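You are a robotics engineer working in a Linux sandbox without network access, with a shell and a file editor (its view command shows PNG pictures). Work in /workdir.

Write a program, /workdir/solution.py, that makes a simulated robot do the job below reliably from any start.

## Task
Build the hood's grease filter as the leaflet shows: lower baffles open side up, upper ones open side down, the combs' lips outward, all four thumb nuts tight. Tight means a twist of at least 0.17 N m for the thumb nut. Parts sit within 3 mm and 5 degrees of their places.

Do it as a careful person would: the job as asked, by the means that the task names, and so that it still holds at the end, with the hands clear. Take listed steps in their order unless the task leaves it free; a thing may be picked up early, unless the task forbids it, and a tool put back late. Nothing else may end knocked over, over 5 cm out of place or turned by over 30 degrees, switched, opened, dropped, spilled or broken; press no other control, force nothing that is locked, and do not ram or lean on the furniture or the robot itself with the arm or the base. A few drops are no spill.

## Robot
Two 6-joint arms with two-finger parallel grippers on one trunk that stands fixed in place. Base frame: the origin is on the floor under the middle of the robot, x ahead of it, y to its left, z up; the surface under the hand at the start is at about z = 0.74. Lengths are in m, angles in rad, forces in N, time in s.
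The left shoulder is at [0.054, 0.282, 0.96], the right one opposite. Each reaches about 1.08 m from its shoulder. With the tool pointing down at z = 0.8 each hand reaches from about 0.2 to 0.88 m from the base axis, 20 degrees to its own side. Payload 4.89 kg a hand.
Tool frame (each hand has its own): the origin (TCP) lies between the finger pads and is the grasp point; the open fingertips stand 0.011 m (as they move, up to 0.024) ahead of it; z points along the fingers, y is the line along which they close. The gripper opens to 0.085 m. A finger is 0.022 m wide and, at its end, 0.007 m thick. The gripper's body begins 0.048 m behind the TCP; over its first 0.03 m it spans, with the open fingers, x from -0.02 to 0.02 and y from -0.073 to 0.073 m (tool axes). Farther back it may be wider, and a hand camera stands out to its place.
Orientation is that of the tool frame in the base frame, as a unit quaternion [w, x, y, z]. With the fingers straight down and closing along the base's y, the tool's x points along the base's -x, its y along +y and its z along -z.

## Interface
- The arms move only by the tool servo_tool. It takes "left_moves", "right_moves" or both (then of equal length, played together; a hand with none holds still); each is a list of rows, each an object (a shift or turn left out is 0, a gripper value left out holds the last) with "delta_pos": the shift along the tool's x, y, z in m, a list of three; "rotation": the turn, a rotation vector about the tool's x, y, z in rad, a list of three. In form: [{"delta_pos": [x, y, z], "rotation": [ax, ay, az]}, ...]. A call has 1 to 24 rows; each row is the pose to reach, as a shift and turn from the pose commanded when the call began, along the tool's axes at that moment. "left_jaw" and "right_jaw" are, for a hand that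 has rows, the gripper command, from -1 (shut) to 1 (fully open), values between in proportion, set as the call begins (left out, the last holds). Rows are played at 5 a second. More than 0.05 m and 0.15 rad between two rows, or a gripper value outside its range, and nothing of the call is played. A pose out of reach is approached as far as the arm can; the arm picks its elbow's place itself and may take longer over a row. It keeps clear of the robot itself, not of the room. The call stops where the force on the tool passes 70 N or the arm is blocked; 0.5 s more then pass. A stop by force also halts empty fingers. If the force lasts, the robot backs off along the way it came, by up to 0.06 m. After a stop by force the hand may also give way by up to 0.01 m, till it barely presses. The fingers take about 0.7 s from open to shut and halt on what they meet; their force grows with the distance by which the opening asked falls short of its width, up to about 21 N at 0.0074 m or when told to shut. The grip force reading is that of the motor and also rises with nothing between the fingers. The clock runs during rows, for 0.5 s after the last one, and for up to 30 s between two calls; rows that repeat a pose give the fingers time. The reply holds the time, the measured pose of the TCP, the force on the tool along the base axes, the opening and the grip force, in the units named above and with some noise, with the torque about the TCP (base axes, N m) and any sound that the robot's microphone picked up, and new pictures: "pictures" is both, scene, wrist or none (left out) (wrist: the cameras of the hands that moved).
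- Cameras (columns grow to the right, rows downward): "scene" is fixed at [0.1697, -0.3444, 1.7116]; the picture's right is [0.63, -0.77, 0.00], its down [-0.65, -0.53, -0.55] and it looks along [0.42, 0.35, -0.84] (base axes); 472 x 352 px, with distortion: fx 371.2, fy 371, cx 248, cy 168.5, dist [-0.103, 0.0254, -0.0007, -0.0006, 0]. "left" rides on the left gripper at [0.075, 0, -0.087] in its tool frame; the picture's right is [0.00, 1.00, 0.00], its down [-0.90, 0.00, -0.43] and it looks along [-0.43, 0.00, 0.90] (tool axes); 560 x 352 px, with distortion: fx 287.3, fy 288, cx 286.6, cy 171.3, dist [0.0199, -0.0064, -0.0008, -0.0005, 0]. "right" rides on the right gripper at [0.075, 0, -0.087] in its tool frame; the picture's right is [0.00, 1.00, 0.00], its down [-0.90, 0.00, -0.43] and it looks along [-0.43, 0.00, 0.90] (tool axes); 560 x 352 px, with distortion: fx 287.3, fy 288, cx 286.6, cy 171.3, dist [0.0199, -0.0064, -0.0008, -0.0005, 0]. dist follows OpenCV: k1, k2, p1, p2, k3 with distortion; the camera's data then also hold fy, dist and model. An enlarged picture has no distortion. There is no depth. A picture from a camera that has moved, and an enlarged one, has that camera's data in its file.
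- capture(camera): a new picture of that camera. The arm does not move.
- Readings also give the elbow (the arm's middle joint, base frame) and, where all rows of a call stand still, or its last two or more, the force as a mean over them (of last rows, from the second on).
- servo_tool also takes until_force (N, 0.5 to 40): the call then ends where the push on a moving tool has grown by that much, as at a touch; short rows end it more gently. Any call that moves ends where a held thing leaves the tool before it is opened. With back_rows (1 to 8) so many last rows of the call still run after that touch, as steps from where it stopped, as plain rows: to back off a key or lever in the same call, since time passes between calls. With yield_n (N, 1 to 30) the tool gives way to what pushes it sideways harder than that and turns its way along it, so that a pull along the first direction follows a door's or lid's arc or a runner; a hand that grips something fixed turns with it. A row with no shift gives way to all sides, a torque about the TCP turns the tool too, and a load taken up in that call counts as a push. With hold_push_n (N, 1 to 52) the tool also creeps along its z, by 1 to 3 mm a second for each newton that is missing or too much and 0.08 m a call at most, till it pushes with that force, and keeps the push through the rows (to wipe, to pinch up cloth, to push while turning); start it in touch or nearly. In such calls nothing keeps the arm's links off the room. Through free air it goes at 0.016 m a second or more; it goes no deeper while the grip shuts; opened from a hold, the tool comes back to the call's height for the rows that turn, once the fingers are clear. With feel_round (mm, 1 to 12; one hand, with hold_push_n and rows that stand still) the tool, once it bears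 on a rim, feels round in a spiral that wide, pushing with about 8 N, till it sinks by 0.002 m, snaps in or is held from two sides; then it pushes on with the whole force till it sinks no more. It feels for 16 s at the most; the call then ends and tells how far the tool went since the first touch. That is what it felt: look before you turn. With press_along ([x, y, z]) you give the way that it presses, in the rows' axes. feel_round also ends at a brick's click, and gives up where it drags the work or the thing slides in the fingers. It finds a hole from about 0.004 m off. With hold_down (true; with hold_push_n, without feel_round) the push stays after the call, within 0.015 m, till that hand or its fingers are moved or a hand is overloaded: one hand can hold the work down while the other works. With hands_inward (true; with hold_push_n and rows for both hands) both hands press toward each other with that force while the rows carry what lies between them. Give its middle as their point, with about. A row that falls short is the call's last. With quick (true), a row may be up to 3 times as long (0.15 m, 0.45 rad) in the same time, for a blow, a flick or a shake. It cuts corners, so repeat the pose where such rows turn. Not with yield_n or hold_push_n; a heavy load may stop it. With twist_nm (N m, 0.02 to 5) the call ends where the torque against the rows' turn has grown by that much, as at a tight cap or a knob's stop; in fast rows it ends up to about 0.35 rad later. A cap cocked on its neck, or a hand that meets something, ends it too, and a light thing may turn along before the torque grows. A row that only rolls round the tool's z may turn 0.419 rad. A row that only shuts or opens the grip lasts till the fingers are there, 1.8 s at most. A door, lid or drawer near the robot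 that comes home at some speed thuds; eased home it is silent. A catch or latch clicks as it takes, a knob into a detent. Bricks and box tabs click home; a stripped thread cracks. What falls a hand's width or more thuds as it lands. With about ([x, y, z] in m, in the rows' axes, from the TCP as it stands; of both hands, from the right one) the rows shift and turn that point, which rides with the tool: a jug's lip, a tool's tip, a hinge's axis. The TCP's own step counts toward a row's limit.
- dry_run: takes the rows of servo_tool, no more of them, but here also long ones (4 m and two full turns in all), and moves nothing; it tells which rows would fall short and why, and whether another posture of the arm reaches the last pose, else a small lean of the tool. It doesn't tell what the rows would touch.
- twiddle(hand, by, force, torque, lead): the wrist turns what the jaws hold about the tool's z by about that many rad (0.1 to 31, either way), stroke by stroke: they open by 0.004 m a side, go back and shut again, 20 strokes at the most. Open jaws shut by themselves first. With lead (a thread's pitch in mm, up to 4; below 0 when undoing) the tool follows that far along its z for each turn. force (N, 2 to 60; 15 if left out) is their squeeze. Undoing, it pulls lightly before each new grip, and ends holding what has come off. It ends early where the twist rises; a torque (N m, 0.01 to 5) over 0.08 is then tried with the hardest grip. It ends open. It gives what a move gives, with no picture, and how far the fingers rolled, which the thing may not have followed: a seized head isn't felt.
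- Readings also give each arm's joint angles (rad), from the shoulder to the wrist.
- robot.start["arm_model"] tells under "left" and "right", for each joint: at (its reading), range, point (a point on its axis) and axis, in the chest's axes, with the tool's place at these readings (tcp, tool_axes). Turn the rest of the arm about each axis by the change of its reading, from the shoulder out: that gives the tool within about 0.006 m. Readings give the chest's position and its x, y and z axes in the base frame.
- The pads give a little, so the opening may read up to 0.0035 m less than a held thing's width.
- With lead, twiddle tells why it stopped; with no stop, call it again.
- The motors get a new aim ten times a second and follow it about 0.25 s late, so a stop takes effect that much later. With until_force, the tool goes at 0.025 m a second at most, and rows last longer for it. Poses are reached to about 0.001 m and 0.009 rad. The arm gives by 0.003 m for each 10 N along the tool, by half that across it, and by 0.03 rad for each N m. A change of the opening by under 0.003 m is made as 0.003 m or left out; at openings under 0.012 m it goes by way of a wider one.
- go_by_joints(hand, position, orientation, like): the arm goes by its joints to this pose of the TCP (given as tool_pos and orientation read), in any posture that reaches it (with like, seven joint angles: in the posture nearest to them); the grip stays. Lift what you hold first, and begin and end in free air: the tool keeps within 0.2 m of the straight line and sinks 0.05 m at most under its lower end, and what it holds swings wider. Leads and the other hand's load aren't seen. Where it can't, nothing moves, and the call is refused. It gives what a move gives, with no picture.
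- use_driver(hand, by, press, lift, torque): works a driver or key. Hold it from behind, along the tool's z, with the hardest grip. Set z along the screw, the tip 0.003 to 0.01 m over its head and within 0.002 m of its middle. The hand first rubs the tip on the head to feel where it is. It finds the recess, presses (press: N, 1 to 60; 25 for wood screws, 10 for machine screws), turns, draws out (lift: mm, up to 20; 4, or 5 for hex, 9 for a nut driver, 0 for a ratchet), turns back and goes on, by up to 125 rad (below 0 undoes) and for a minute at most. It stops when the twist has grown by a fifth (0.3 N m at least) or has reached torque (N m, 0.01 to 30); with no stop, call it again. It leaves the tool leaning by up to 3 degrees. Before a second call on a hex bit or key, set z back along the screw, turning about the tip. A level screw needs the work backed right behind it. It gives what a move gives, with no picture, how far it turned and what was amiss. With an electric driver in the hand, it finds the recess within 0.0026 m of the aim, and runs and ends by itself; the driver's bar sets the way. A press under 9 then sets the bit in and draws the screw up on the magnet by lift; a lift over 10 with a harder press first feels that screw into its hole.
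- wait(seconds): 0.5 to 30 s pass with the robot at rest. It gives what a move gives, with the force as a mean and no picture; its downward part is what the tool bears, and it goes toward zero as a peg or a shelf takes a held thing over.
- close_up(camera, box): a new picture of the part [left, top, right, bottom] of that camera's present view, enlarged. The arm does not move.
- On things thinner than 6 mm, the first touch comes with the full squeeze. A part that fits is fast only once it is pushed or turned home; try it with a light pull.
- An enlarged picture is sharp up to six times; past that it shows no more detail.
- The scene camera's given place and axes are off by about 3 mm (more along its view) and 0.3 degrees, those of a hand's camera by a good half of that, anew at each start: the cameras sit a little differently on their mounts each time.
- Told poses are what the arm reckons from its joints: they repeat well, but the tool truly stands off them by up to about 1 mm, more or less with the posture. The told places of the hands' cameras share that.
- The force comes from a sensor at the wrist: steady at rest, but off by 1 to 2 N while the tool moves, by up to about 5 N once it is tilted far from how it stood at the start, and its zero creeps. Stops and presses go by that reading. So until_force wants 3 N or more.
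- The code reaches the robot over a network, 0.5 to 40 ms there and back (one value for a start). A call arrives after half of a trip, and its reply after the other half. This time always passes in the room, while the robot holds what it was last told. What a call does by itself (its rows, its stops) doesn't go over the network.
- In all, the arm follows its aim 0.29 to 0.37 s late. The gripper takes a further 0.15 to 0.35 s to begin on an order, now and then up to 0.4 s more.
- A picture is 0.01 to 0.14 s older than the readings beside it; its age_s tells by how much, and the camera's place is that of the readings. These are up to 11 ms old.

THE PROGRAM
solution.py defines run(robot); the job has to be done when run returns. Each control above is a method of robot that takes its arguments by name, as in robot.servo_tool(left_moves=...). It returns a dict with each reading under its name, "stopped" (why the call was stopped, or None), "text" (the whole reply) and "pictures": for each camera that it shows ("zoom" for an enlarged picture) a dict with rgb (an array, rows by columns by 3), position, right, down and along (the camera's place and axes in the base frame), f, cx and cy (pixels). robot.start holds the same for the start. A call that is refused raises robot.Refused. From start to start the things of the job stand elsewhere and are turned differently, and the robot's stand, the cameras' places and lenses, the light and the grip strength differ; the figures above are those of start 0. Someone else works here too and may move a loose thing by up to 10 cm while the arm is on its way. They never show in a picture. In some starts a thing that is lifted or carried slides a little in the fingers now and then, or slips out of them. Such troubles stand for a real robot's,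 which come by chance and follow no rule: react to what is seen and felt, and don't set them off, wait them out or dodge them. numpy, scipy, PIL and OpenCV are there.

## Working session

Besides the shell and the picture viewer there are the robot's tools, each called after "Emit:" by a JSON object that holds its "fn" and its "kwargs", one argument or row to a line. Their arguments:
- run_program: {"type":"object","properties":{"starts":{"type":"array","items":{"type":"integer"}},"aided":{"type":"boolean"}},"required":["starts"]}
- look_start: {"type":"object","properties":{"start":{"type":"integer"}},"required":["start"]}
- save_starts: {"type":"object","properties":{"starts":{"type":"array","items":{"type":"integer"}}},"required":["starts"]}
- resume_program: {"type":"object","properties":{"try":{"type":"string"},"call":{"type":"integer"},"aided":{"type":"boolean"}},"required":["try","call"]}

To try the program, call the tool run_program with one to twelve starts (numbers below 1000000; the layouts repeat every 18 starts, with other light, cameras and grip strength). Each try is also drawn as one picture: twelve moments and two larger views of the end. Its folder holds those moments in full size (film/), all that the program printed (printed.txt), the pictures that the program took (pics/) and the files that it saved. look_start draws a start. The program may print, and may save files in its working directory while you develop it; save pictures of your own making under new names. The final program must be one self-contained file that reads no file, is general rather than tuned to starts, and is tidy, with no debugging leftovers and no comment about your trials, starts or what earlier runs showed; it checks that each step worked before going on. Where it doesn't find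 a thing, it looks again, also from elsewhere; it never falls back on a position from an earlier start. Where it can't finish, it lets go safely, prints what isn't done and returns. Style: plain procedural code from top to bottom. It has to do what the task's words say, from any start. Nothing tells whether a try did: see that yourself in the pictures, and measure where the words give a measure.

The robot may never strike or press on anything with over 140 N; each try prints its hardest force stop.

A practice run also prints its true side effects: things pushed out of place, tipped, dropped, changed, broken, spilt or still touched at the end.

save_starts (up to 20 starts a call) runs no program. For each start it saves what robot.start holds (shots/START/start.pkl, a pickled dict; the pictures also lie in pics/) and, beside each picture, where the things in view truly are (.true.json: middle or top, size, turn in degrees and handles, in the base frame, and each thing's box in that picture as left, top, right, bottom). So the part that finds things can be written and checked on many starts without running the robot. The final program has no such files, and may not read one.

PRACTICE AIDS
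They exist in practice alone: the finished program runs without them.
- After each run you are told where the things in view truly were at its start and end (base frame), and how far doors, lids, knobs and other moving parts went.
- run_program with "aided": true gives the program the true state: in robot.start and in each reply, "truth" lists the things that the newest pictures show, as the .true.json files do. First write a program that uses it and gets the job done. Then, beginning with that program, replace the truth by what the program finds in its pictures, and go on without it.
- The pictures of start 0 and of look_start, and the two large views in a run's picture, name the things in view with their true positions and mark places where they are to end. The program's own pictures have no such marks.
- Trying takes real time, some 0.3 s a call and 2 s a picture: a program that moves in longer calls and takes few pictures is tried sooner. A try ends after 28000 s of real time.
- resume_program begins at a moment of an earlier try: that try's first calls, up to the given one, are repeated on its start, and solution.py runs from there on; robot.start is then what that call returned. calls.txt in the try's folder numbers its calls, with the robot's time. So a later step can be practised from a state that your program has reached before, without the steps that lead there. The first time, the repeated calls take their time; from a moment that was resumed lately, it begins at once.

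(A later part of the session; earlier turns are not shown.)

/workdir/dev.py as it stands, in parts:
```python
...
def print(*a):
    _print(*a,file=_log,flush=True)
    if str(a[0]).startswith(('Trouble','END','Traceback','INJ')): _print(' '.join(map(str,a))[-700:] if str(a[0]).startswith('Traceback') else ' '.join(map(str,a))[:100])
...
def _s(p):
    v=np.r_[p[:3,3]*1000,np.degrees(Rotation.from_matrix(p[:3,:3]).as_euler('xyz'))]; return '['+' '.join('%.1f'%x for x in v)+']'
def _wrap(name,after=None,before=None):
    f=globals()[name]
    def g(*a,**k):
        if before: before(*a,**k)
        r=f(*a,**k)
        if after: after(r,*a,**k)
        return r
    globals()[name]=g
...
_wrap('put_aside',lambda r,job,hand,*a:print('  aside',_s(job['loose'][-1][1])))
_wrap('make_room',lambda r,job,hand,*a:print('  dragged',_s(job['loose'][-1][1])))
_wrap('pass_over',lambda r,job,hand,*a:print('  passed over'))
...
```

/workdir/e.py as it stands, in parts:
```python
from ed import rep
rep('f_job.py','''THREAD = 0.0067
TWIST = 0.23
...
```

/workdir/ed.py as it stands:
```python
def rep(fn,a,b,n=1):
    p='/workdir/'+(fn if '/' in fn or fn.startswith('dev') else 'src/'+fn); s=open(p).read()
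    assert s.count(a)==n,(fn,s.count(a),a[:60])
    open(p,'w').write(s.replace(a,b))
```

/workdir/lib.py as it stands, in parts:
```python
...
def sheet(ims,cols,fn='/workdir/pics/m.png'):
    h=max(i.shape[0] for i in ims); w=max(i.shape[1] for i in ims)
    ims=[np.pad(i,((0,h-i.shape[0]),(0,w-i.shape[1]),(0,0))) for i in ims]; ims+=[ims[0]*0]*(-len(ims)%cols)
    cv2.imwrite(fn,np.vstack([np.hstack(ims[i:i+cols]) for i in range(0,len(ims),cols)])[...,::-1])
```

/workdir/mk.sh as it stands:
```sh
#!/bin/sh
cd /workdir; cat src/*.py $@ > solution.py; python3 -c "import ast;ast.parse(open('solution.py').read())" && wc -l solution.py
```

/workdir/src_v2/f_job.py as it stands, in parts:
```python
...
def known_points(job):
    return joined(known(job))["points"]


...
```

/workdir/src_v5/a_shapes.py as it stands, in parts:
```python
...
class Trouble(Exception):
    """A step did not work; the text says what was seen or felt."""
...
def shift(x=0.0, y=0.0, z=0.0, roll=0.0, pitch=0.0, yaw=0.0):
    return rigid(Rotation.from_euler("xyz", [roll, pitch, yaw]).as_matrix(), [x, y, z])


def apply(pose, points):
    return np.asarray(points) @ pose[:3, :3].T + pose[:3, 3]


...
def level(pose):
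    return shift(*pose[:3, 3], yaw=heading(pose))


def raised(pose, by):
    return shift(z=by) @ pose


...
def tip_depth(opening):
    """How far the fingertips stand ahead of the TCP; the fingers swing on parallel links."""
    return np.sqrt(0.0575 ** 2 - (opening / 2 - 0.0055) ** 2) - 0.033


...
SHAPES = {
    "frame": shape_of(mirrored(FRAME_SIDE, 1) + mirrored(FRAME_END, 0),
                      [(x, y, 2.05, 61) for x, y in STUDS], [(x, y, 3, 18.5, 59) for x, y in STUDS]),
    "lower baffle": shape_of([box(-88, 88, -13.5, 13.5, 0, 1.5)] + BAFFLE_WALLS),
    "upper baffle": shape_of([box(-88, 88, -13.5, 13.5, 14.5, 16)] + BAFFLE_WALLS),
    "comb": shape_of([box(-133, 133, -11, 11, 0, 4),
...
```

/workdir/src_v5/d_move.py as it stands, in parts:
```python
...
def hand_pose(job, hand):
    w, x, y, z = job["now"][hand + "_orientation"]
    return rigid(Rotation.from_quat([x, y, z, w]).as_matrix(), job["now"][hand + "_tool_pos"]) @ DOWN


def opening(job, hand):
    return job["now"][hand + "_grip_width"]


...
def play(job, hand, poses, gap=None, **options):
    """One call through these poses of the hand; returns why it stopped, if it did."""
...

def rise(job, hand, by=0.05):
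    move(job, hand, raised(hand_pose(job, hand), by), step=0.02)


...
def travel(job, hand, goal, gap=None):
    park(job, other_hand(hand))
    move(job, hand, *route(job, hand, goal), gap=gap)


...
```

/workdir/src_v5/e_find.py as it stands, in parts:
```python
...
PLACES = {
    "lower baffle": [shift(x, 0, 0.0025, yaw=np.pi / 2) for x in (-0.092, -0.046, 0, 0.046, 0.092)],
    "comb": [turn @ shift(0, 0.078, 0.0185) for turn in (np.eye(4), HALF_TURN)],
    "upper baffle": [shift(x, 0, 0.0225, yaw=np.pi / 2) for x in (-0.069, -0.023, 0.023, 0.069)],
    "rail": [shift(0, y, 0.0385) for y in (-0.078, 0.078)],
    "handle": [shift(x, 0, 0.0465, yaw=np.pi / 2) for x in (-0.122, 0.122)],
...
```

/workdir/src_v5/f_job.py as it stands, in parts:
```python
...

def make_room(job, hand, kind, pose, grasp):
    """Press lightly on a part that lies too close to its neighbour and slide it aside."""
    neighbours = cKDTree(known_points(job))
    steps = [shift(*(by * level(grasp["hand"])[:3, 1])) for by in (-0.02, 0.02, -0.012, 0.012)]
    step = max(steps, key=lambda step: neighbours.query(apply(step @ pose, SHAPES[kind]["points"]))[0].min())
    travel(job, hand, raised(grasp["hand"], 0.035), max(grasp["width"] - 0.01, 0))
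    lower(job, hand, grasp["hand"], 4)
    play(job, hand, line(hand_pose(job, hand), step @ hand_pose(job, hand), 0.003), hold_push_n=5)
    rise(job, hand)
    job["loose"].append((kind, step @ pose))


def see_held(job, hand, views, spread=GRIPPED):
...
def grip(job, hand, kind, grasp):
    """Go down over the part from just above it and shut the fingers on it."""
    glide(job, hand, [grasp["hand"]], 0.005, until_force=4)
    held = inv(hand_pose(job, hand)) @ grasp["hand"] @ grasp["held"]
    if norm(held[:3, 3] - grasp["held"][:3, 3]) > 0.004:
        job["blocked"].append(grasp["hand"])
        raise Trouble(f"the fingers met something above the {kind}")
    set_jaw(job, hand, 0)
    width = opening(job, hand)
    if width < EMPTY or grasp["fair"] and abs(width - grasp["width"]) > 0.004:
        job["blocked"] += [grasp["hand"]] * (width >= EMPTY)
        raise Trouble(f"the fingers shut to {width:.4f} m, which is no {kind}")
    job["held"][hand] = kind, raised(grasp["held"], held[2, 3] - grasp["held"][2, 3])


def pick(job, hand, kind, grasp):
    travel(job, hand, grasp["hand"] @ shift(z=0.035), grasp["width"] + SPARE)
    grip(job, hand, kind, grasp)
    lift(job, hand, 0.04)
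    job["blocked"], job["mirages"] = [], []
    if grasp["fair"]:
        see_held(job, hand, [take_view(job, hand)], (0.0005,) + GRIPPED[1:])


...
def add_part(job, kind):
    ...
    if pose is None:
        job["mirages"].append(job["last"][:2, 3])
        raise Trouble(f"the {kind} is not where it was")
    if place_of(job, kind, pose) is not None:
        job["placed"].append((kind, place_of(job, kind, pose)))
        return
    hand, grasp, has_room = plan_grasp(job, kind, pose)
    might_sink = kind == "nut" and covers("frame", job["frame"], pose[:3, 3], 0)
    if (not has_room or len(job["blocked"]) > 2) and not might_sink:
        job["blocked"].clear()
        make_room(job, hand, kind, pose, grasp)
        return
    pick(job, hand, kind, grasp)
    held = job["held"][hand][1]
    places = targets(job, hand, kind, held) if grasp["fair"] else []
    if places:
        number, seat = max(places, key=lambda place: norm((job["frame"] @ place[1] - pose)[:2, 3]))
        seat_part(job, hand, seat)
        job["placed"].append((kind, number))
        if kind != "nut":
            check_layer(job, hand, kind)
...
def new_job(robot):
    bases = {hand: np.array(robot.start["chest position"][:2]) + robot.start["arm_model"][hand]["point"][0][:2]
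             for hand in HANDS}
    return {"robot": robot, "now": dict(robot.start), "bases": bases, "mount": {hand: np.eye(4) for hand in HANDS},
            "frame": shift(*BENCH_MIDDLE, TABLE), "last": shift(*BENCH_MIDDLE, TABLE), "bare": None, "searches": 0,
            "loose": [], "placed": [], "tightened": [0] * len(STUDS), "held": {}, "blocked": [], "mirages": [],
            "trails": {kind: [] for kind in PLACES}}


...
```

View /workdir/runs/044_start206/film.png

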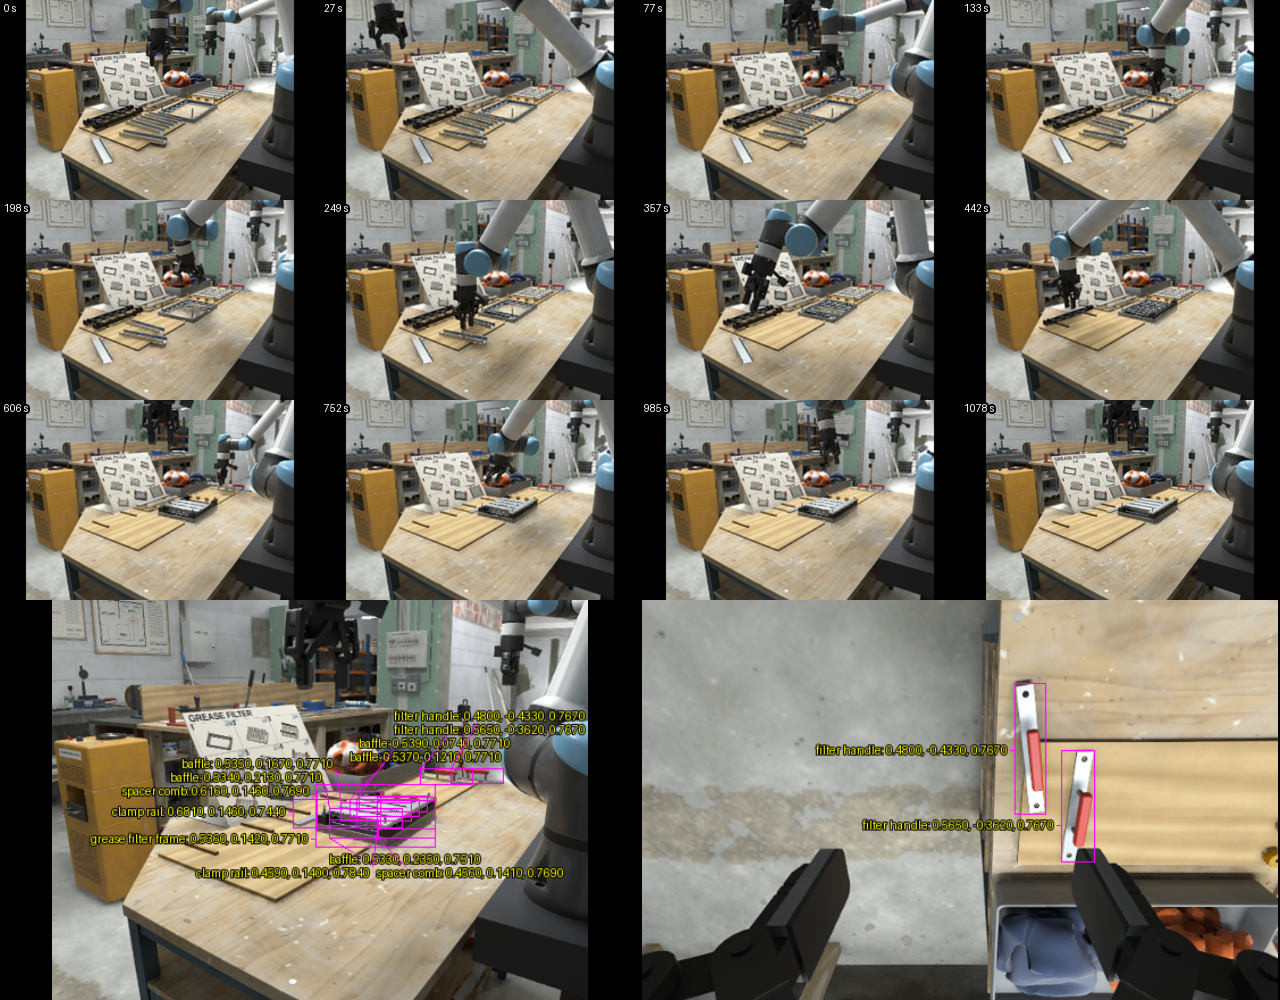

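```bash
cd /workdir; ls runs/044_start206/pics | grep png | tail -75 | tr '\n' ' '; cat runs/044_start206/printed.txt | head -20; sed -n '300,420p' runs/044_start206/calls.txt | cut -c1-110 | head -5; cat lib.py
```

```text
469_left.png 471_left.png 473_left.png 475_left.png 477_left.png 479_left.png 481_left.png 483_left.png 485_left.png 492_left.png 494_left.png 496_left.png 498_left.png 500_left.png 502_left.png 504_left.png 506_left.png 508_left.png 515_left.png 517_left.png 523_left.png 525_left.png 527_left.png 529_left.png 531_left.png 533_left.png 535_left.png 537_left.png 539_left.png 546_left.png 548_left.png 550_left.png 552_left.png 554_left.png 556_left.png 558_left.png 560_left.png 562_left.png 568_left.png 570_left.png 573_left.png 575_left.png 577_left.png 579_left.png 581_left.png 583_left.png 585_left.png 591_left.png 593_left.png 595_left.png 602_left.png 604_left.png 606_left.png 608_left.png 610_left.png 612_left.png 614_left.png 616_left.png 618_left.png 624_left.png 626_left.png 628_left.png 630_left.png 632_left.png 634_left.png 636_left.png 639_left.png 641_left.png 647_left.png 649_left.png 651_left.png 653_left.png 655_left.png 657_left.png 659_left.png Trouble: the lower baffle slipped out of the left hand
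Trouble: the fingers shut to 0.0000 m, which is no lower baffle
Trouble: the rail slipped out of the left hand
Trouble: the fingers met something above the rail
Trouble: the fingers met something above the rail
Trouble: the fingers met something above the rail
Trouble: the fingers met something above the rail
Trouble: the fingers met something above the rail
Trouble: the fingers met something above the rail
Trouble: the fingers met something above the rail
Trouble: the fingers met something above the rail
Trouble: the fingers met something above the rail
Not done. Not in place: 1 x rail, 2 x handle, 4 x nut. Nuts not known to be tight: 4.
300 557.2 s servo_tool
301 557.3 s capture
302 562.1 s servo_tool
303 564.5 s servo_tool
304 566.4 s servo_tool
import pickle,sys,json,time,glob,os
exec(''.join(open(f).read() for f in sorted(glob.glob('/workdir/src/*.py'))))
np.set_printoptions(precision=2,suppress=True,linewidth=170)
def load(run):
    out={}
    for d in pickle.load(open(f'/workdir/runs/{run}/views.pkl','rb')): out[d['id']]=d
    return out
def V(d):
    v=view_of(dict(d['pic'],rgb=cv2.imdecode(d['jpg'],1)),d['mount'],d['hand'],d['op']); v['state']=d['state']; v['id']=d['id']; return v
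def S(p):
    v=np.r_[p[:3,3]*1000,np.degrees(Rotation.from_matrix(p[:3,:3]).as_euler('xyz'))]; return '['+' '.join('%.1f'%x for x in v)+']'
def P(x,y,z,r=0,p=0,w=0): return shift(x/1000,y/1000,z/1000,*np.radians([r,p,w]))
def overlay(v,items=(),k=1,others=()):
    im=cv2.resize((255*(v['rgb']/255.)**0.8).astype('uint8'),None,fx=k,fy=k,interpolation=cv2.INTER_CUBIC)
    for kind,pose in items:
        Q,N=outline(v,SHAPES[kind],pose,others)[:2]
        for u in pixels(v,Q,pose): cv2.circle(im,tuple(np.round(((u+0.5)*k-0.5)*8).astype(int)),4 if k==1 else 7,(255,0,0),-1,cv2.LINE_AA,3)
    return im
def sheet(ims,cols,fn='/workdir/pics/m.png'):
    h=max(i.shape[0] for i in ims); w=max(i.shape[1] for i in ims)
    ims=[np.pad(i,((0,h-i.shape[0]),(0,w-i.shape[1]),(0,0))) for i in ims]; ims+=[ims[0]*0]*(-len(ims)%cols)
    cv2.imwrite(fn,np.vstack([np.hstack(ims[i:i+cols]) for i in range(0,len(ims),cols)])[...,::-1])
```

```bash
cd /workdir && python3 - <<'EOF'
from lib import *
d='runs/044_start206/pics/'
sheet([cv2.imread(d+'%d_left.png'%n)[...,::-1] for n in (479,483,485,515,517,659)],2)
EOF
cat src/b_vision.py | sed -n 1,178p
```

```text
# ---------------------------------------------------------------- pictures

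def view_of(picture, mount, hand_pose, opening):
    axes = Rotation.from_matrix(np.c_[picture["right"], picture["down"], picture["along"]]).as_matrix()
    rgb = picture["rgb"].astype(np.float32)
    tone = cv2.GaussianBlur(np.sqrt(rgb * 255), (0, 0), 0.7)
    faint = max(2.5, 2.2 * float(np.median(norm(np.diff(tone, axis=1), axis=2))))
    dx, dy = (cv2.Sobel(tone, cv2.CV_32F, *order) / 8 for order in ((1, 0), (0, 1)))
    xx, xy, yy = (dx * dx).sum(2), (dx * dy).sum(2), (dy * dy).sum(2)
    normal = np.arctan2(2 * xy, xx - yy) / 2
    strength = np.sqrt((xx + yy + np.hypot(xx - yy, 2 * xy)) / 2)
    slopes = [(16 * strength * part(normal)).astype(np.int16) for part in (np.cos, np.sin)]
    return {"camera": rigid(axes, picture["position"]) @ mount, "dist": picture.get("dist", [0] * 5),
            "focal": np.array([picture["f"], picture.get("fy", picture["f"])]),
            "centre": np.array([picture["cx"], picture["cy"]]),
            "rgb": rgb, "tone": tone, "faint": faint, "normal": normal,
            "edges": cv2.Canny(*slopes, 16 * faint, 24 * faint, L2gradient=True) > 0, "distances": None,
            "hand": hand_pose, "gripper": gripper_faces(opening), "holds": []}


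def pixels(view, points, pose=np.eye(4)):
    """Where the points of a thing at this pose lie in the picture."""
    points = apply(inv(view["camera"]) @ pose, points)
    depth = np.maximum(points[..., 2], 0.001)
    x, y = points[..., 0] / depth, points[..., 1] / depth
    k1, k2, p1, p2 = view["dist"][:4]
    r = np.minimum(x * x + y * y, 2.5)
    gain = 1 + k1 * r + k2 * r * r
    bent = x * gain + 2 * p1 * x * y + p2 * (r + 2 * x * x), y * gain + p1 * (r + 2 * y * y) + 2 * p2 * x * y
    return np.stack(bent, -1) * view["focal"] + view["centre"]


def sample(image, where, method=cv2.INTER_LINEAR):
    where = where.astype(np.float32)
    return cv2.remap(image, where[..., 0], where[..., 1], method, borderMode=cv2.BORDER_REPLICATE)


def hidden(faces, pose, points, eye, margin):
    """Which points the solids at this pose, grown by the margin, hide from the eye."""
    back = inv(pose)
    near = heights_over(faces, apply(back, points)) - margin
    far = heights_over(faces, apply(back, eye[None])) - margin
    with np.errstate(divide="ignore", invalid="ignore"):
        crossing = near / (near - far)
    enter = np.where((near > 0) & (far <= 0), crossing, 0).max(2)
    leave = np.where((near <= 0) & (far > 0), crossing, 1).min(2)
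    return ((enter < leave) & ~((near > 0) & (far > 0)).any(2)).any(0)


def in_sight(view, points):
    where = pixels(view, points)
    inside = ((where > 4) & (where < np.array(view["rgb"].shape[1::-1]) - 5)).all(1)
    inside[inside] = ~hidden(view["gripper"], view["hand"] @ DOWN, points[inside], view["camera"][:3, 3], 0.001)
    return inside


# ---------------------------------------------------------------- spotting by colour

GRID = 0.002
# For each kind: its colour, the height at which that shows, and the half length and width of the patch.
PATCHES = {
    "frame": ("grey", 0.010, 0.136, 0.0925),
    "lower baffle": ("metal", 0.016, 0.088, 0.015),
    "upper baffle": ("metal", 0.020, 0.088, 0.015),
    "comb": ("black", 0.027, 0.133, 0.013),
    "rail": ("metal", 0.023, 0.134, 0.011),
    "handle": ("red", 0.041, 0.040, 0.008),
    "nut": ("brass", 0.021, 0.012, 0.012),
}


def ramp(value, zero, one):
    return np.clip((value - zero) / (one - zero), 0, 1)


def colour_map(view, colour):
    """How much each pixel has this colour, judged against the wood of the bench in the same picture."""
    red, green, blue = np.moveaxis(np.log(cv2.GaussianBlur(view["rgb"], (0, 0), 0.8) + 12), 2, 0)
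    lit = green >= np.median(green) - 0.3
    wood = lit & (red - blue >= np.percentile((red - blue)[lit], 35))
    redder, yellower, lighter = (tint - np.percentile(tint[wood], 35) for tint in (red - green, green - blue, green))
    glare = ramp(lighter, 0.15, 0.3) * ramp(yellower, 0.1, 0.02)
    metal = np.maximum(ramp(redder + yellower, -0.08, -0.18) * ramp(lighter, -0.8, -0.45), glare)
    black = ramp(redder + yellower, 0.1, -0.1) * ramp(lighter, -0.25, -0.5)
    brass = ramp(yellower + 1.2 * np.maximum(lighter, 0), 0.25, 0.45) * ramp(redder, 0.45, 0.3)
    return {"metal": metal, "black": black, "grey": np.maximum(metal, black), "brass": np.maximum(brass, 0.6 * glare),
            "red": ramp(redder, 0.25, 0.5) * ramp(yellower, 0.2, 0.05)}[colour]


def plan_view(views, images, height, middle, size, unseen=0.4):
    """The views' images as seen from straight above at this height over the bench, and the place of each cell."""
    steps = (np.arange(size) - (size - 1) / 2) * GRID
    cells = np.stack(np.broadcast_arrays(middle[0] + steps[None], middle[1] + steps[:, None], TABLE + height), -1)
    total, weights = np.zeros((2, size, size), np.float32)
    for view, image in zip(views, images):
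        coarse = cells[1::3, 1::3]
        seen = in_sight(view, coarse.reshape(-1, 3)).reshape(coarse.shape[:2]).astype(np.float32)
        seen = cv2.resize(cv2.erode(seen, np.ones((3, 3))), (size, size))
        ray = cells - view["camera"][:3, 3]
        weight = seen * (ray[..., 2] / norm(ray, axis=2)) ** 12
        total += weight * sample(image, pixels(view, cells))
        weights += weight
    return np.where(weights > 1e-6, total / (weights + 1e-9), unseen).astype(np.float32), cells


def patch_mean(image, x, y, half_x, half_y):
    """At each cell, the image's mean over a rectangle whose middle lies at (x, y) from that cell."""
    mean = cv2.blur(image, (2 * round(half_x / GRID) + 1, 2 * round(half_y / GRID) + 1))
    return np.roll(mean, (-round(y / GRID), -round(x / GRID)), (0, 1))


def colour_score(image, kind):
    """High where a patch of the kind's size has its colour and the ground round it has not."""
    _, _, length, width = PATCHES[kind]
    if kind == "frame":
        bands = [patch_mean(image, 0, s * (width - 0.012), length, 0.010) for s in (-1, 1)]
        bands += [patch_mean(image, s * (length - 0.012), 0, 0.010, width) for s in (-1, 1)]
    else:
        bands = [patch_mean(image, s * length * 2 / 3, 0, length / 3 - 0.001, width - 0.002) for s in (-1, 0, 1)]
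    sides = [patch_mean(image, 0, s * (width + 0.005), length, 0.003) for s in (-1, 1)]
    ends = [patch_mean(image, s * (length + 0.007), 0, 0.005, width) for s in (-1, 1)]
    return (np.min(bands, 0) + np.mean(bands, 0)) / 2 - 0.4 * sum(sides) - 0.3 * sum(ends)


def line_score(image, kind):
    """High where lines of the kind's length run within its width."""
    _, _, length, width = PATCHES[kind]
    lines = patch_mean(image, 0, 0, length, 0) ** 2
    return np.sqrt(np.abs(patch_mean(lines, 0, 0, 0, width + 0.002) + patch_mean(lines, 0, 0, 0, width + 0.008)))


def covers(kind, pose, points, margin):
    """Which points lie over or under the thing, or within the margin of it."""
    half = np.abs(SHAPES[kind]["points"][:, :2]).max(0)
    return (np.abs(apply(inv(level(pose)), points)[..., :2]) < half + margin).all(-1)


def best_patches(image, cells, score_of, kind, radius, count, taken=()):
    """Up to count scores and rough poses within the radius, best first; the taken places are passed over."""
    size = len(image)
    best, best_turn = np.full((size, size), -1.0, np.float32), np.zeros((size, size))
    for degrees in range(0, 1 if kind == "nut" else 180, 3):
        turn = cv2.getRotationMatrix2D(((size - 1) / 2, (size - 1) / 2), degrees, 1)
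        score = score_of(cv2.warpAffine(image, turn, (size, size)), kind).astype(np.float32)
        score = cv2.warpAffine(score, turn, (size, size), flags=cv2.INTER_LINEAR | cv2.WARP_INVERSE_MAP)
        best_turn[score > best] = np.radians(degrees)
        best = np.maximum(best, score)
    best[norm(cells - cells.mean((0, 1)), axis=2) > radius] = -1
    for other, pose in taken:
        parallax = 0.6 * max(0, pose[2, 3] - TABLE - 0.02)
        best[covers(other, pose, cells, 0.005 + parallax)] = -1
    found = []
    while len(found) < count and best.max() > 0.2:
        cell = np.unravel_index(best.argmax(), best.shape)
        pose = shift(*cells[cell], yaw=best_turn[cell])
        found.append((float(best[cell]), pose))
        best[covers(kind, pose, cells, 0.01)] = -1
    return found


def spot(views, kind, middle, radius, count, taken=()):
    """Patches of the kind's colour and size on the bench."""
    colour, height, length, _ = PATCHES[kind]
    size = 6 * int((radius + length + 0.03) / GRID / 3)
    image, cells = plan_view(views, [colour_map(view, colour) for view in views], height, middle, size)
    return best_patches(image, cells, colour_score, kind, radius, count, taken)


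def spot_edges(views, kind, middle, radius):
    """Bundles of edges in the kind's colour, on the bench or on top of other things."""
    colour, _, length, _ = PATCHES[kind]
    size = 6 * int((radius + length + 0.03) / GRID / 3)
    images = [5 * cv2.blur(view["edges"] * cv2.dilate(colour_map(view, colour), np.ones((5, 5))), (5, 5))
              for view in views]
    return [patch for height in (0.012, 0.028, 0.044, 0.06)
            for patch in best_patches(*plan_view(views, images, height, middle, size, 0), line_score, kind, radius, 2)]
```

View /workdir/pics/m.png

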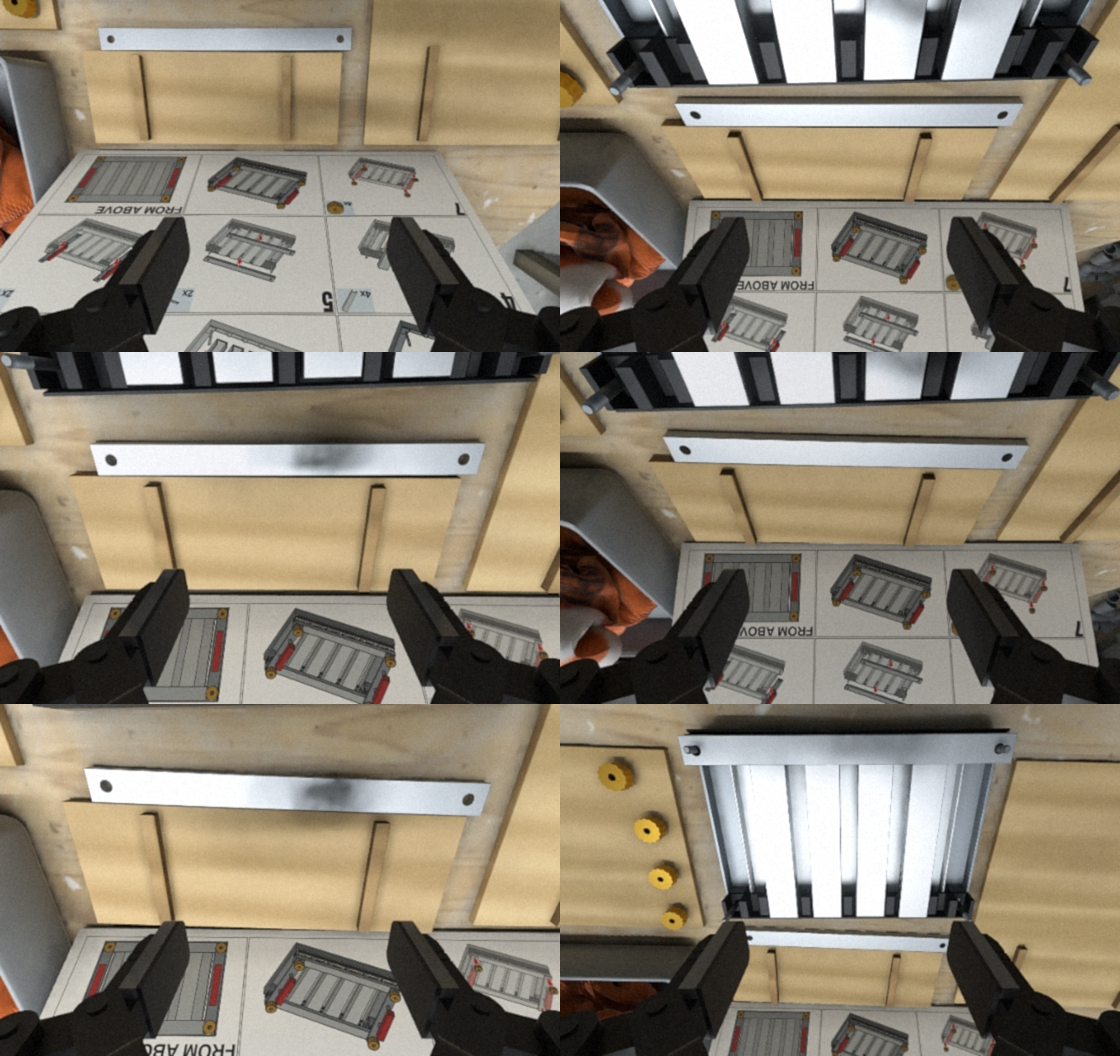

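```bash
cd /workdir && python3 - <<'EOF'
from ed import rep
rep('d_move.py','''def rise(job, hand, by=0.05):''','''def touched(job, hand):
    """Press a little on what the fingers have met; the force and the torque at the wrist tell where that is."""
    start, before = hand_pose(job, hand), dict(job["now"])
    play(job, hand, [start @ shift(z=-0.003)] * 3)
    force, torque = (np.subtract(job["now"][hand + name], before[hand + name])
                     for name in ("_contact_force", "_ft_torque"))
    return apply(start, (0, 0, -tip_depth(opening(job, hand)))) + np.cross(force, torque) / (force @ force + 1)


def rise(job, hand, by=0.05):''')
rep('f_job.py','''    """Press lightly on a part that lies too close to its neighbour and slide it aside."""
    neighbours = cKDTree(known_points(job))
    steps = [shift(*(by * level(grasp["hand"])[:3, 1])) for by in (-0.02, 0.02, -0.012, 0.012)]
    step = max(steps, key=lambda step: neighbours.query(apply(step @ pose, SHAPES[kind]["points"]))[0].min())
''','''    """Press lightly on a part and slide it away from what was seen or felt beside it; returns whether that helps."""
    neighbours = cKDTree(np.vstack([known_points(job)] + job["bumps"]))
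    steps = [shift(*(by * level(grasp["hand"])[:3, 1])) for by in np.arange(-5, 6) * 0.004]
    step = max(steps, key=lambda step: neighbours.query(apply(step @ pose, SHAPES[kind]["points"]))[0].min())
    job["blocked"].clear()
    if norm(step[:3, 3]) < 0.005:
        return False
''')
rep('f_job.py','''    rise(job, hand)
    job["loose"].append((kind, step @ pose))
''','''    rise(job, hand)
    job["loose"].append((kind, step @ pose))
    return True
''')
rep('f_job.py','''        job["blocked"].append(grasp["hand"])
        raise Trouble(f"the fingers met something above the {kind}")''','''        job["bumps"] += [touched(job, hand)] if job["blocked"] else []
        job["blocked"].append(grasp["hand"])
        raise Trouble(f"the fingers met something above the {kind}")''')
rep('f_job.py','''    job["blocked"], job["mirages"] = [], []''','''    job["blocked"], job["bumps"], job["mirages"] = [], [], []''')
rep('f_job.py','''    if (not has_room or len(job["blocked"]) > 2) and not might_sink:
        job["blocked"].clear()
        make_room(job, hand, kind, pose, grasp)
        return
''','''    if (not has_room or len(job["blocked"]) > 2) and not might_sink and make_room(job, hand, kind, pose, grasp):
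        return
''')
rep('f_job.py','''"held": {}, "blocked": [], "mirages": [],
            "trails"''','''"held": {}, "blocked": [], "bumps": [],
            "mirages": [], "trails"''')
EOF
python3 - <<'EOF'
s=open('/workdir/dev.py').read()
s=s.replace("_wrap('make_room',lambda r,job,hand,*a:print('  dragged',_s(job['loose'][-1][1])))","_wrap('make_room',lambda r,job,hand,*a:print('  dragged',_s(job['loose'][-1][1]) if r else 'NO'))\n_wrap('touched',lambda r,job,hand:print('  touched',r*1000,'hand',_s(hand_pose(job,hand)),'F',job['now'][hand+'_contact_force']))")
open('/workdir/dev.py','w').write(s)
EOF
grep -n "" runs/044_start206/calls.txt | sed -n '395,440p' | cut -d: -f2 | tr '\n' ';'; ./mk.sh dev.py; cat inj.py
```

```text
395 716.2 s capture;396 718.2 s servo_tool;397 718.2 s capture;398 722.8 s servo_tool;399 725.0 s servo_tool;400 726.9 s servo_tool;401 728.3 s servo_tool;402 732.3 s servo_tool;403 732.4 s capture;404 734.5 s servo_tool;405 734.5 s capture;406 736.6 s servo_tool;407 736.6 s capture;408 741.8 s servo_tool;409 741.8 s capture;410 743.9 s servo_tool;411 743.9 s capture;412 746.0 s servo_tool;413 746.0 s capture;414 749.8 s servo_tool;415 749.8 s capture;416 752.5 s servo_tool;417 752.5 s capture;418 754.5 s servo_tool;419 754.5 s capture;420 759.0 s servo_tool;421 761.3 s servo_tool;422 763.1 s servo_tool;423 764.6 s servo_tool;424 768.6 s servo_tool;425 768.6 s capture;426 770.7 s servo_tool;427 770.8 s capture;428 772.8 s servo_tool;429 772.9 s capture;430 778.5 s servo_tool;431 778.6 s capture;432 780.6 s servo_tool;433 780.7 s capture;434 782.8 s servo_tool;435 782.8 s capture;436 786.4 s servo_tool;437 786.4 s capture;438 789.0 s servo_tool;439 789.0 s capture;440 791.0 s servo_tool;1577 solution.py

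# ---- injected drops (development only)
_lu=line_up
def line_up(job,hand,seat):
    if 'rng' not in _L: _L['rng']=np.random.default_rng(int(job['frame'][0,3]*1e6)+SEED); _L['dropped']=-1
    rng=_L['rng']; kind,held=job['held'][hand]
    if _L['dropped']!=len(job['placed']) and rng.random()<P_DROP[kind]:
        _L['dropped']=len(job['placed'])
        over=raised(job["frame"]@seat,STUD_TIP+0.02-seat[2,3])@inv(held)
        poses=[hand_pose(job,hand)]
        for g in route(job,hand,overlook(job,hand,over))+[over]: poses+=line(poses[-1],g,0.04)
        k=max(1,int(rng.uniform(0.25,1)*len(poses))-2)
        if k>1: play(job,hand,poses[1:k][-23:])
        tw=shift(roll=rng.normal()*0.07,pitch=rng.normal()*0.07)
        rows=[p@tw if i else p for i,p in enumerate(poses[k:k+3])]
        rows=[hand_pose(job,hand)]+rows
        rows=sum([line(a,b,0.045) for a,b in zip(rows,rows[1:])],[])
        play(job,hand,rows+rows[-1:],GRIPS[kind][0]+0.012)
        print('INJ drop',kind,'#%d'%_L['n'],_s(inv(job['frame'])@hand_pose(job,hand)@held))
        set_jaw(job,hand,0); released(job,hand)
        raise Trouble('injected')
    return _lu(job,hand,seat)
_un=undone
def undone(job): return _un(job) if len(job['placed'])<LIMIT else []
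```

```bash
cd /workdir && python3 - <<'EOF'
from ed import rep
s=open('src/f_job.py').read()
a=s.index('def make_room('); b=s.index('    travel(job, hand, raised(grasp["hand"], 0.035), max(grasp["width"] - 0.01, 0))')
new='''def make_room(job, hand, kind, pose, grasp):
    """Press lightly on a part and slide it away from what was seen or felt beside it; returns whether it was slid.

    Where sliding gains nothing, the grasp is tried first.
    """
    neighbours = cKDTree(np.vstack([known_points(job)] + job["bumps"]))
    steps = [shift(*(by * 0.004 * level(grasp["hand"])[:3, 1])) for by in (0, -2, 2, -3, 3, -4, 4, -5, 5)]
    gaps = [neighbours.query(apply(step @ pose, SHAPES[kind]["points"]))[0].min() for step in steps]
    if max(gaps) < gaps[0] + 0.003 and not job["blocked"]:
        return False
    step, job["blocked"] = steps[1 + np.argmax(gaps[1:])], []
'''
open('src/f_job.py','w').write(s[:a]+new+s[b:])
EOF
cat > craft.py <<'EOF'

_nj1=new_job
def new_job(robot):
    robot.start.setdefault('arm_model',{h:{'point':[[0.06,s*0.42,0]]} for h,s in(('left',1),('right',-1))}); robot.start.setdefault('chest position',[0,0,0.96])
    job=_nj1(robot)
    job['now'].update(robot.wait(seconds=0.5))
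    job['frame']=shift(0.536,0.142,0.741,yaw=np.radians(-88))
    job['placed']=[(k,n) for k in ('lower baffle','comb','upper baffle') for n in range(len(PLACES[k]))]+[('rail',0)]
    return job
_un=undone
def undone(job): return _un(job) if len(job['placed'])<13 else []
EOF
./mk.sh dev.py craft.py
```

```text
1591 solution.py
```

Emit:
{"fn": "resume_program", "kwargs": {
  "try": "044_start206",
  "call": 403
}}

```text
start 206: the program ran to its end; ended at 1924 s after 718 calls; force stops 0; side effects: none; picture: runs/045_start206/film.png
truly, at the start (base frame, m): grease filter frame middle [0.536, 0.142, 0.771], turned -88.0 degrees; baffle middle [0.507, 0.522, 0.756], turned 102.0 degrees; baffle middle [0.567, 0.655, 0.748], turned 65.0 degrees; baffle middle [0.565, 0.446, 0.756], turned -90.0 degrees; baffle middle [0.565, 0.386, 0.756], turned -90.0 degrees; baffle middle [0.565, 0.326, 0.756], turned -90.0 degrees; baffle middle [0.565, -0.117, 0.756], turned 90.0 degrees; baffle middle [0.565, -0.179, 0.756], turned 90.0 degrees; baffle middle [0.565, -0.241, 0.756], turned 90.0 degrees; baffle middle [0.565, -0.303, 0.756], turned 90.0 degrees; spacer comb middle [0.698, 0.446, 0.766], turned 90.0 degrees; clamp rail middle [0.707, 0.131, 0.76], turned -90.0 degrees; filter handle middle [0.565, -0.362, 0.767], turned 0.0 degrees; spacer comb middle [0.76, 0.446, 0.766], turned -90.0 degrees; clamp rail middle [0.763, 0.131, 0.76], turned -90.0 degrees; filter handle middle [0.48, -0.433, 0.767], turned 10.0 degrees
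truly, at the end (base frame, m): grease filter frame middle [0.536, 0.142, 0.771], turned -88.0 degrees; baffle middle [0.536, 0.141, 0.751], turned 92.0 degrees; baffle middle [0.534, 0.189, 0.751], turned 91.0 degrees; baffle middle [0.537, 0.095, 0.751], turned -88.0 degrees; baffle middle [0.533, 0.235, 0.751], turned -88.0 degrees; baffle middle [0.539, 0.049, 0.751], turned -88.0 degrees; baffle middle [0.534, 0.213, 0.771], turned 92.0 degrees; baffle middle [0.535, 0.167, 0.771], turned 92.0 degrees; baffle middle [0.537, 0.121, 0.771], turned 92.0 degrees; baffle middle [0.539, 0.074, 0.771], turned 92.0 degrees; spacer comb middle [0.456, 0.141, 0.769], turned 92.0 degrees; clamp rail middle [0.673, 0.146, 0.744], turned -90.0 degrees; filter handle middle [0.565, -0.362, 0.767], turned 0.0 degrees; spacer comb middle [0.616, 0.146, 0.769], turned -88.0 degrees; clamp rail middle [0.459, 0.14, 0.784], turned -88.0 degrees; filter handle middle [0.48, -0.433, 0.767], turned 10.0 degrees
Trouble: the left camera's pictures of the frame do not agree
Trouble: the left camera's pictures of the frame do not agree
Trouble: the left camera's pictures of the frame do not agree
Trouble: the left camera's pictures of the frame do not agree
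Trouble: the left camera's pictures of the frame do not agree
Trouble: the left camera's pictures of the frame do not agree
Trouble: the left camera's pictures of the frame do not agree
Trouble: the left camera's pictures of the frame do not agree
Trouble: the left camera's pictures of the frame do not agree
Trouble: the left camera's pictures of the frame do not agree
Trouble: the left camera's pictures of the frame do not agree
Trouble: the left camera's pictures of the frame do not agree
Trouble: the left camera's pictures of the frame do not agree
Trouble: the left camera's pictures of the frame do not agree
Trouble: the left camera's pictures of the frame do not agree
Trouble: the left camera's pictures of the frame do not agree
Trouble: the left camera's pictures of the frame do not agree
Trouble: the left camera's pictures of the frame do not agree
Trouble: the left camera's pictures of the frame do not agree
Trouble: the left camera's pictures of the frame do not agree
Trouble: the left camera's pictures of the frame do not agree
END calls 717 placed 12 tight [0, 0, 0, 0] t 1924 real 741
```

```bash
cd /workdir && grep -v "^~" runs/045_start206/log.txt | cut -c1-170 | head -90
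```

```text
  #11 frame [592.4 142.4 738.0 0.0 0.0 -89.4] 0.29 2
  #18 frame [457.9 817.0 738.5 0.0 0.0 -1.1] 0.07 2
  #13 frame [538.9 142.0 737.2 0.0 0.0 -88.3] 0.55 2
  #34 frame [537.2 141.9 740.3 0.0 0.0 -88.2] 0.52 4
Trouble: the left camera's pictures of the frame do not agree
  #60 frame [590.7 142.5 739.0 0.0 0.0 -90.6] 0.25 2
  #47 frame [539.1 141.1 737.3 0.0 0.0 -87.8] 0.55 2
  #68 frame [537.4 142.1 740.3 0.0 0.0 -88.2] 0.53 4
Trouble: the left camera's pictures of the frame do not agree
  #92 frame [592.3 144.6 741.4 0.0 0.0 -88.6] 0.30 2
  #81 frame [538.6 141.5 737.7 0.0 0.0 -88.2] 0.53 2
  #102 frame [537.3 142.2 740.2 0.0 0.0 -88.2] 0.53 4
Trouble: the left camera's pictures of the frame do not agree
  #128 frame [588.5 143.2 739.8 0.0 0.0 -89.2] 0.28 2
  #120 frame [449.5 821.6 743.7 0.0 0.0 -0.0] 0.10 2
  #126 frame [537.7 142.0 739.2 0.0 0.0 -88.3] 0.64 2
  #136 frame [537.2 142.2 740.3 0.0 0.0 -88.2] 0.54 4
Trouble: the left camera's pictures of the frame do not agree
  #160 frame [585.4 143.6 739.0 0.0 0.0 -87.9] 0.28 2
  #149 frame [538.5 141.1 737.8 0.0 0.0 -87.9] 0.57 2
  #170 frame [537.1 142.0 740.1 0.0 0.0 -88.2] 0.52 4
Trouble: the left camera's pictures of the frame do not agree
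  #181 frame [592.4 142.2 737.6 0.0 0.0 -89.4] 0.28 2
  #183 frame [538.9 142.0 737.5 0.0 0.0 -88.4] 0.54 2
  #204 frame [537.4 142.1 740.1 0.0 0.0 -88.2] 0.53 4
Trouble: the left camera's pictures of the frame do not agree
  #230 frame [590.4 142.7 739.0 0.0 0.0 -90.3] 0.26 2
  #228 frame [537.8 142.2 739.4 0.0 0.0 -88.3] 0.69 2
  #238 frame [537.2 142.1 740.0 0.0 0.0 -88.2] 0.54 4
Trouble: the left camera's pictures of the frame do not agree
  #262 frame [591.4 143.4 739.1 0.0 0.0 -89.2] 0.30 2
  #256 frame [506.9 823.3 740.6 0.0 0.0 -0.1] 0.08 2
  #251 frame [538.1 141.2 738.3 0.0 0.0 -88.1] 0.56 2
  #272 frame [537.4 142.2 740.1 0.0 0.0 -88.2] 0.54 4
Trouble: the left camera's pictures of the frame do not agree
  #298 frame [589.2 145.0 742.6 0.0 0.0 -88.6] 0.29 2
  #290 frame [441.9 823.9 738.7 0.0 0.0 -0.1] 0.09 2
  #296 frame [537.9 141.9 739.1 0.0 0.0 -88.3] 0.66 2
  #306 frame [537.2 141.9 740.0 0.0 0.0 -88.2] 0.53 4
Trouble: the left camera's pictures of the frame do not agree
  #332 frame [591.8 143.6 739.3 0.0 0.0 -88.9] 0.28 2
  #319 frame [538.7 141.3 737.4 0.0 0.0 -87.9] 0.59 2
  #340 frame [537.2 142.1 740.2 0.0 0.0 -88.2] 0.54 4
Trouble: the left camera's pictures of the frame do not agree
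  #351 frame [593.2 142.4 737.8 0.0 0.0 -89.5] 0.30 2
  #353 frame [539.1 142.4 736.4 0.0 0.0 -88.2] 0.56 2
  #374 frame [537.4 141.9 740.1 0.0 0.0 -88.2] 0.52 4
Trouble: the left camera's pictures of the frame do not agree
  #400 frame [588.6 143.4 739.6 0.0 0.0 -89.0] 0.27 2
  #398 frame [538.0 142.2 739.4 0.0 0.0 -88.3] 0.66 2
  #408 frame [537.5 142.2 740.1 0.0 0.0 -88.2] 0.53 4
Trouble: the left camera's pictures of the frame do not agree
  #432 frame [593.1 143.4 738.9 0.0 0.0 -89.1] 0.28 2
  #421 frame [538.0 141.6 738.4 0.0 0.0 -88.1] 0.56 2
  #442 frame [537.4 142.2 740.0 0.0 0.0 -88.2] 0.54 4
Trouble: the left camera's pictures of the frame do not agree
  #453 frame [593.2 142.6 737.7 0.0 0.0 -89.3] 0.29 2
  #455 frame [539.7 141.5 738.0 0.0 0.0 -88.2] 0.55 2
  #476 frame [537.1 142.1 740.1 0.0 0.0 -88.2] 0.53 4
Trouble: the left camera's pictures of the frame do not agree
  #502 frame [590.1 142.9 739.6 0.0 0.0 -90.7] 0.25 2
  #489 frame [538.6 141.2 738.0 0.0 0.0 -87.9] 0.57 2
  #510 frame [537.4 142.3 740.2 0.0 0.0 -88.2] 0.52 4
Trouble: the left camera's pictures of the frame do not agree
  #534 frame [593.1 145.1 742.0 0.0 0.0 -88.7] 0.30 2
  #528 frame [498.7 820.2 739.3 0.0 0.0 -2.4] 0.07 2
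  #523 frame [538.4 141.0 737.5 0.0 0.0 -88.1] 0.52 2
  #544 frame [537.2 142.2 740.2 0.0 0.0 -88.2] 0.53 4
Trouble: the left camera's pictures of the frame do not agree
  #570 frame [588.5 143.9 738.8 0.0 0.0 -88.0] 0.29 2
  #562 frame [436.9 822.7 741.6 0.0 0.0 -0.1] 0.09 2
  #568 frame [537.9 142.0 739.1 0.0 0.0 -88.3] 0.64 2
  #578 frame [537.2 142.0 740.1 0.0 0.0 -88.2] 0.54 4
Trouble: the left camera's pictures of the frame do not agree
  #602 frame [591.6 143.9 739.3 0.0 0.0 -87.9] 0.28 2
  #591 frame [539.0 140.7 737.8 0.0 0.0 -87.9] 0.57 2
  #612 frame [537.3 142.2 740.0 0.0 0.0 -88.2] 0.54 4
Trouble: the left camera's pictures of the frame do not agree
  #623 frame [593.2 142.7 737.8 0.0 0.0 -89.2] 0.28 2
  #625 frame [539.1 141.8 737.8 0.0 0.0 -88.2] 0.53 2
  #646 frame [537.2 142.1 740.2 0.0 0.0 -88.1] 0.51 4
Trouble: the left camera's pictures of the frame do not agree
  #672 frame [590.6 143.0 739.2 0.0 0.0 -90.0] 0.27 2
  #670 frame [537.9 142.2 739.4 0.0 0.0 -88.3] 0.67 2
  #680 frame [537.5 142.0 740.3 0.0 0.0 -88.3] 0.52 4
Trouble: the left camera's pictures of the frame do not agree
  #704 frame [592.7 143.5 739.7 0.0 0.0 -89.2] 0.29 2
  #698 frame [500.9 814.6 741.6 0.0 0.0 0.0] 0.08 2
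  #693 frame [538.0 141.4 738.2 0.0 0.0 -88.1] 0.55 2
  #714 frame [537.4 142.1 740.3 0.0 0.0 -88.2] 0.53 4
```

```bash
cd /workdir && echo "def calibrate(job,hand,views): pass" >> craft.py && ./mk.sh dev.py craft.py && sed -n '555,600p' runs/044_start206/calls.txt | tr '\n' ';'
```

```text
1592 solution.py
555 986.9 s capture;556 989.1 s servo_tool;557 989.2 s capture;558 993.1 s servo_tool;559 993.1 s capture;560 995.2 s servo_tool;561 995.2 s capture;562 997.5 s servo_tool;563 997.5 s capture;564 1001.2 s servo_tool;565 1001.2 s capture;566 1003.8 s servo_tool;567 1003.8 s capture;568 1005.8 s servo_tool;569 1005.8 s capture;570 1010.1 s servo_tool;571 1012.2 s servo_tool;572 1013.9 s servo_tool;573 1015.3 s servo_tool;574 1019.4 s servo_tool;575 1019.4 s capture;576 1021.5 s servo_tool;577 1021.5 s capture;578 1023.8 s servo_tool;579 1023.8 s capture;580 1028.0 s servo_tool;581 1028.0 s capture;582 1030.1 s servo_tool;583 1030.2 s capture;584 1032.2 s servo_tool;585 1032.3 s capture;586 1035.7 s servo_tool;587 1035.8 s capture;588 1038.3 s servo_tool;589 1038.3 s capture;590 1040.3 s servo_tool;591 1040.3 s capture;592 1044.6 s servo_tool;593 1046.7 s servo_tool;594 1048.4 s servo_tool;595 1049.8 s servo_tool;596 1053.8 s servo_tool;597 1053.9 s capture;598 1056.0 s servo_tool;599 1056.0 s capture;600 1058.3 s servo_tool;
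```

Emit:
{"fn": "resume_program", "kwargs": {
  "try": "044_start206",
  "call": 403
}}

```text
start 206: the program ran to its end; ended at 1155 s after 242 calls; force stops 0; side effects: none; picture: runs/046_start206/film.png
truly, at the start (base frame, m): grease filter frame middle [0.536, 0.142, 0.771], turned -88.0 degrees; baffle middle [0.507, 0.522, 0.756], turned 102.0 degrees; baffle middle [0.567, 0.655, 0.748], turned 65.0 degrees; baffle middle [0.565, 0.446, 0.756], turned -90.0 degrees; baffle middle [0.565, 0.386, 0.756], turned -90.0 degrees; baffle middle [0.565, 0.326, 0.756], turned -90.0 degrees; baffle middle [0.565, -0.117, 0.756], turned 90.0 degrees; baffle middle [0.565, -0.179, 0.756], turned 90.0 degrees; baffle middle [0.565, -0.241, 0.756], turned 90.0 degrees; baffle middle [0.565, -0.303, 0.756], turned 90.0 degrees; spacer comb middle [0.698, 0.446, 0.766], turned 90.0 degrees; clamp rail middle [0.707, 0.131, 0.76], turned -90.0 degrees; filter handle middle [0.565, -0.362, 0.767], turned 0.0 degrees; spacer comb middle [0.76, 0.446, 0.766], turned -90.0 degrees; clamp rail middle [0.763, 0.131, 0.76], turned -90.0 degrees; filter handle middle [0.48, -0.433, 0.767], turned 10.0 degrees
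truly, at the end (base frame, m): grease filter frame middle [0.536, 0.142, 0.771], turned -88.0 degrees; baffle middle [0.536, 0.141, 0.751], turned 92.0 degrees; baffle middle [0.534, 0.189, 0.751], turned 91.0 degrees; baffle middle [0.537, 0.095, 0.751], turned -88.0 degrees; baffle middle [0.533, 0.235, 0.751], turned -88.0 degrees; baffle middle [0.539, 0.049, 0.751], turned -88.0 degrees; baffle middle [0.534, 0.213, 0.771], turned 92.0 degrees; baffle middle [0.535, 0.167, 0.771], turned 92.0 degrees; baffle middle [0.537, 0.121, 0.771], turned 92.0 degrees; baffle middle [0.539, 0.074, 0.771], turned 92.0 degrees; spacer comb middle [0.456, 0.141, 0.769], turned 92.0 degrees; clamp rail middle [0.664, 0.146, 0.744], turned -93.0 degrees; filter handle middle [0.565, -0.362, 0.767], turned 0.0 degrees; spacer comb middle [0.616, 0.146, 0.769], turned -88.0 degrees; clamp rail middle [0.459, 0.14, 0.784], turned -88.0 degrees; filter handle middle [0.48, -0.433, 0.767], turned 10.0 degrees
Trouble: the fingers met something above the rail
Trouble: the fingers met something above the rail
Trouble: the fingers met something above the rail
Trouble: the fingers met something above the rail
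Trouble: the fingers met something above the rail
Trouble: the fingers met something above the rail
Trouble: the fingers met something above the rail
Trouble: the fingers met something above the rail
END calls 241 placed 12 tight [0, 0, 0, 0] t 1155 real 280
```

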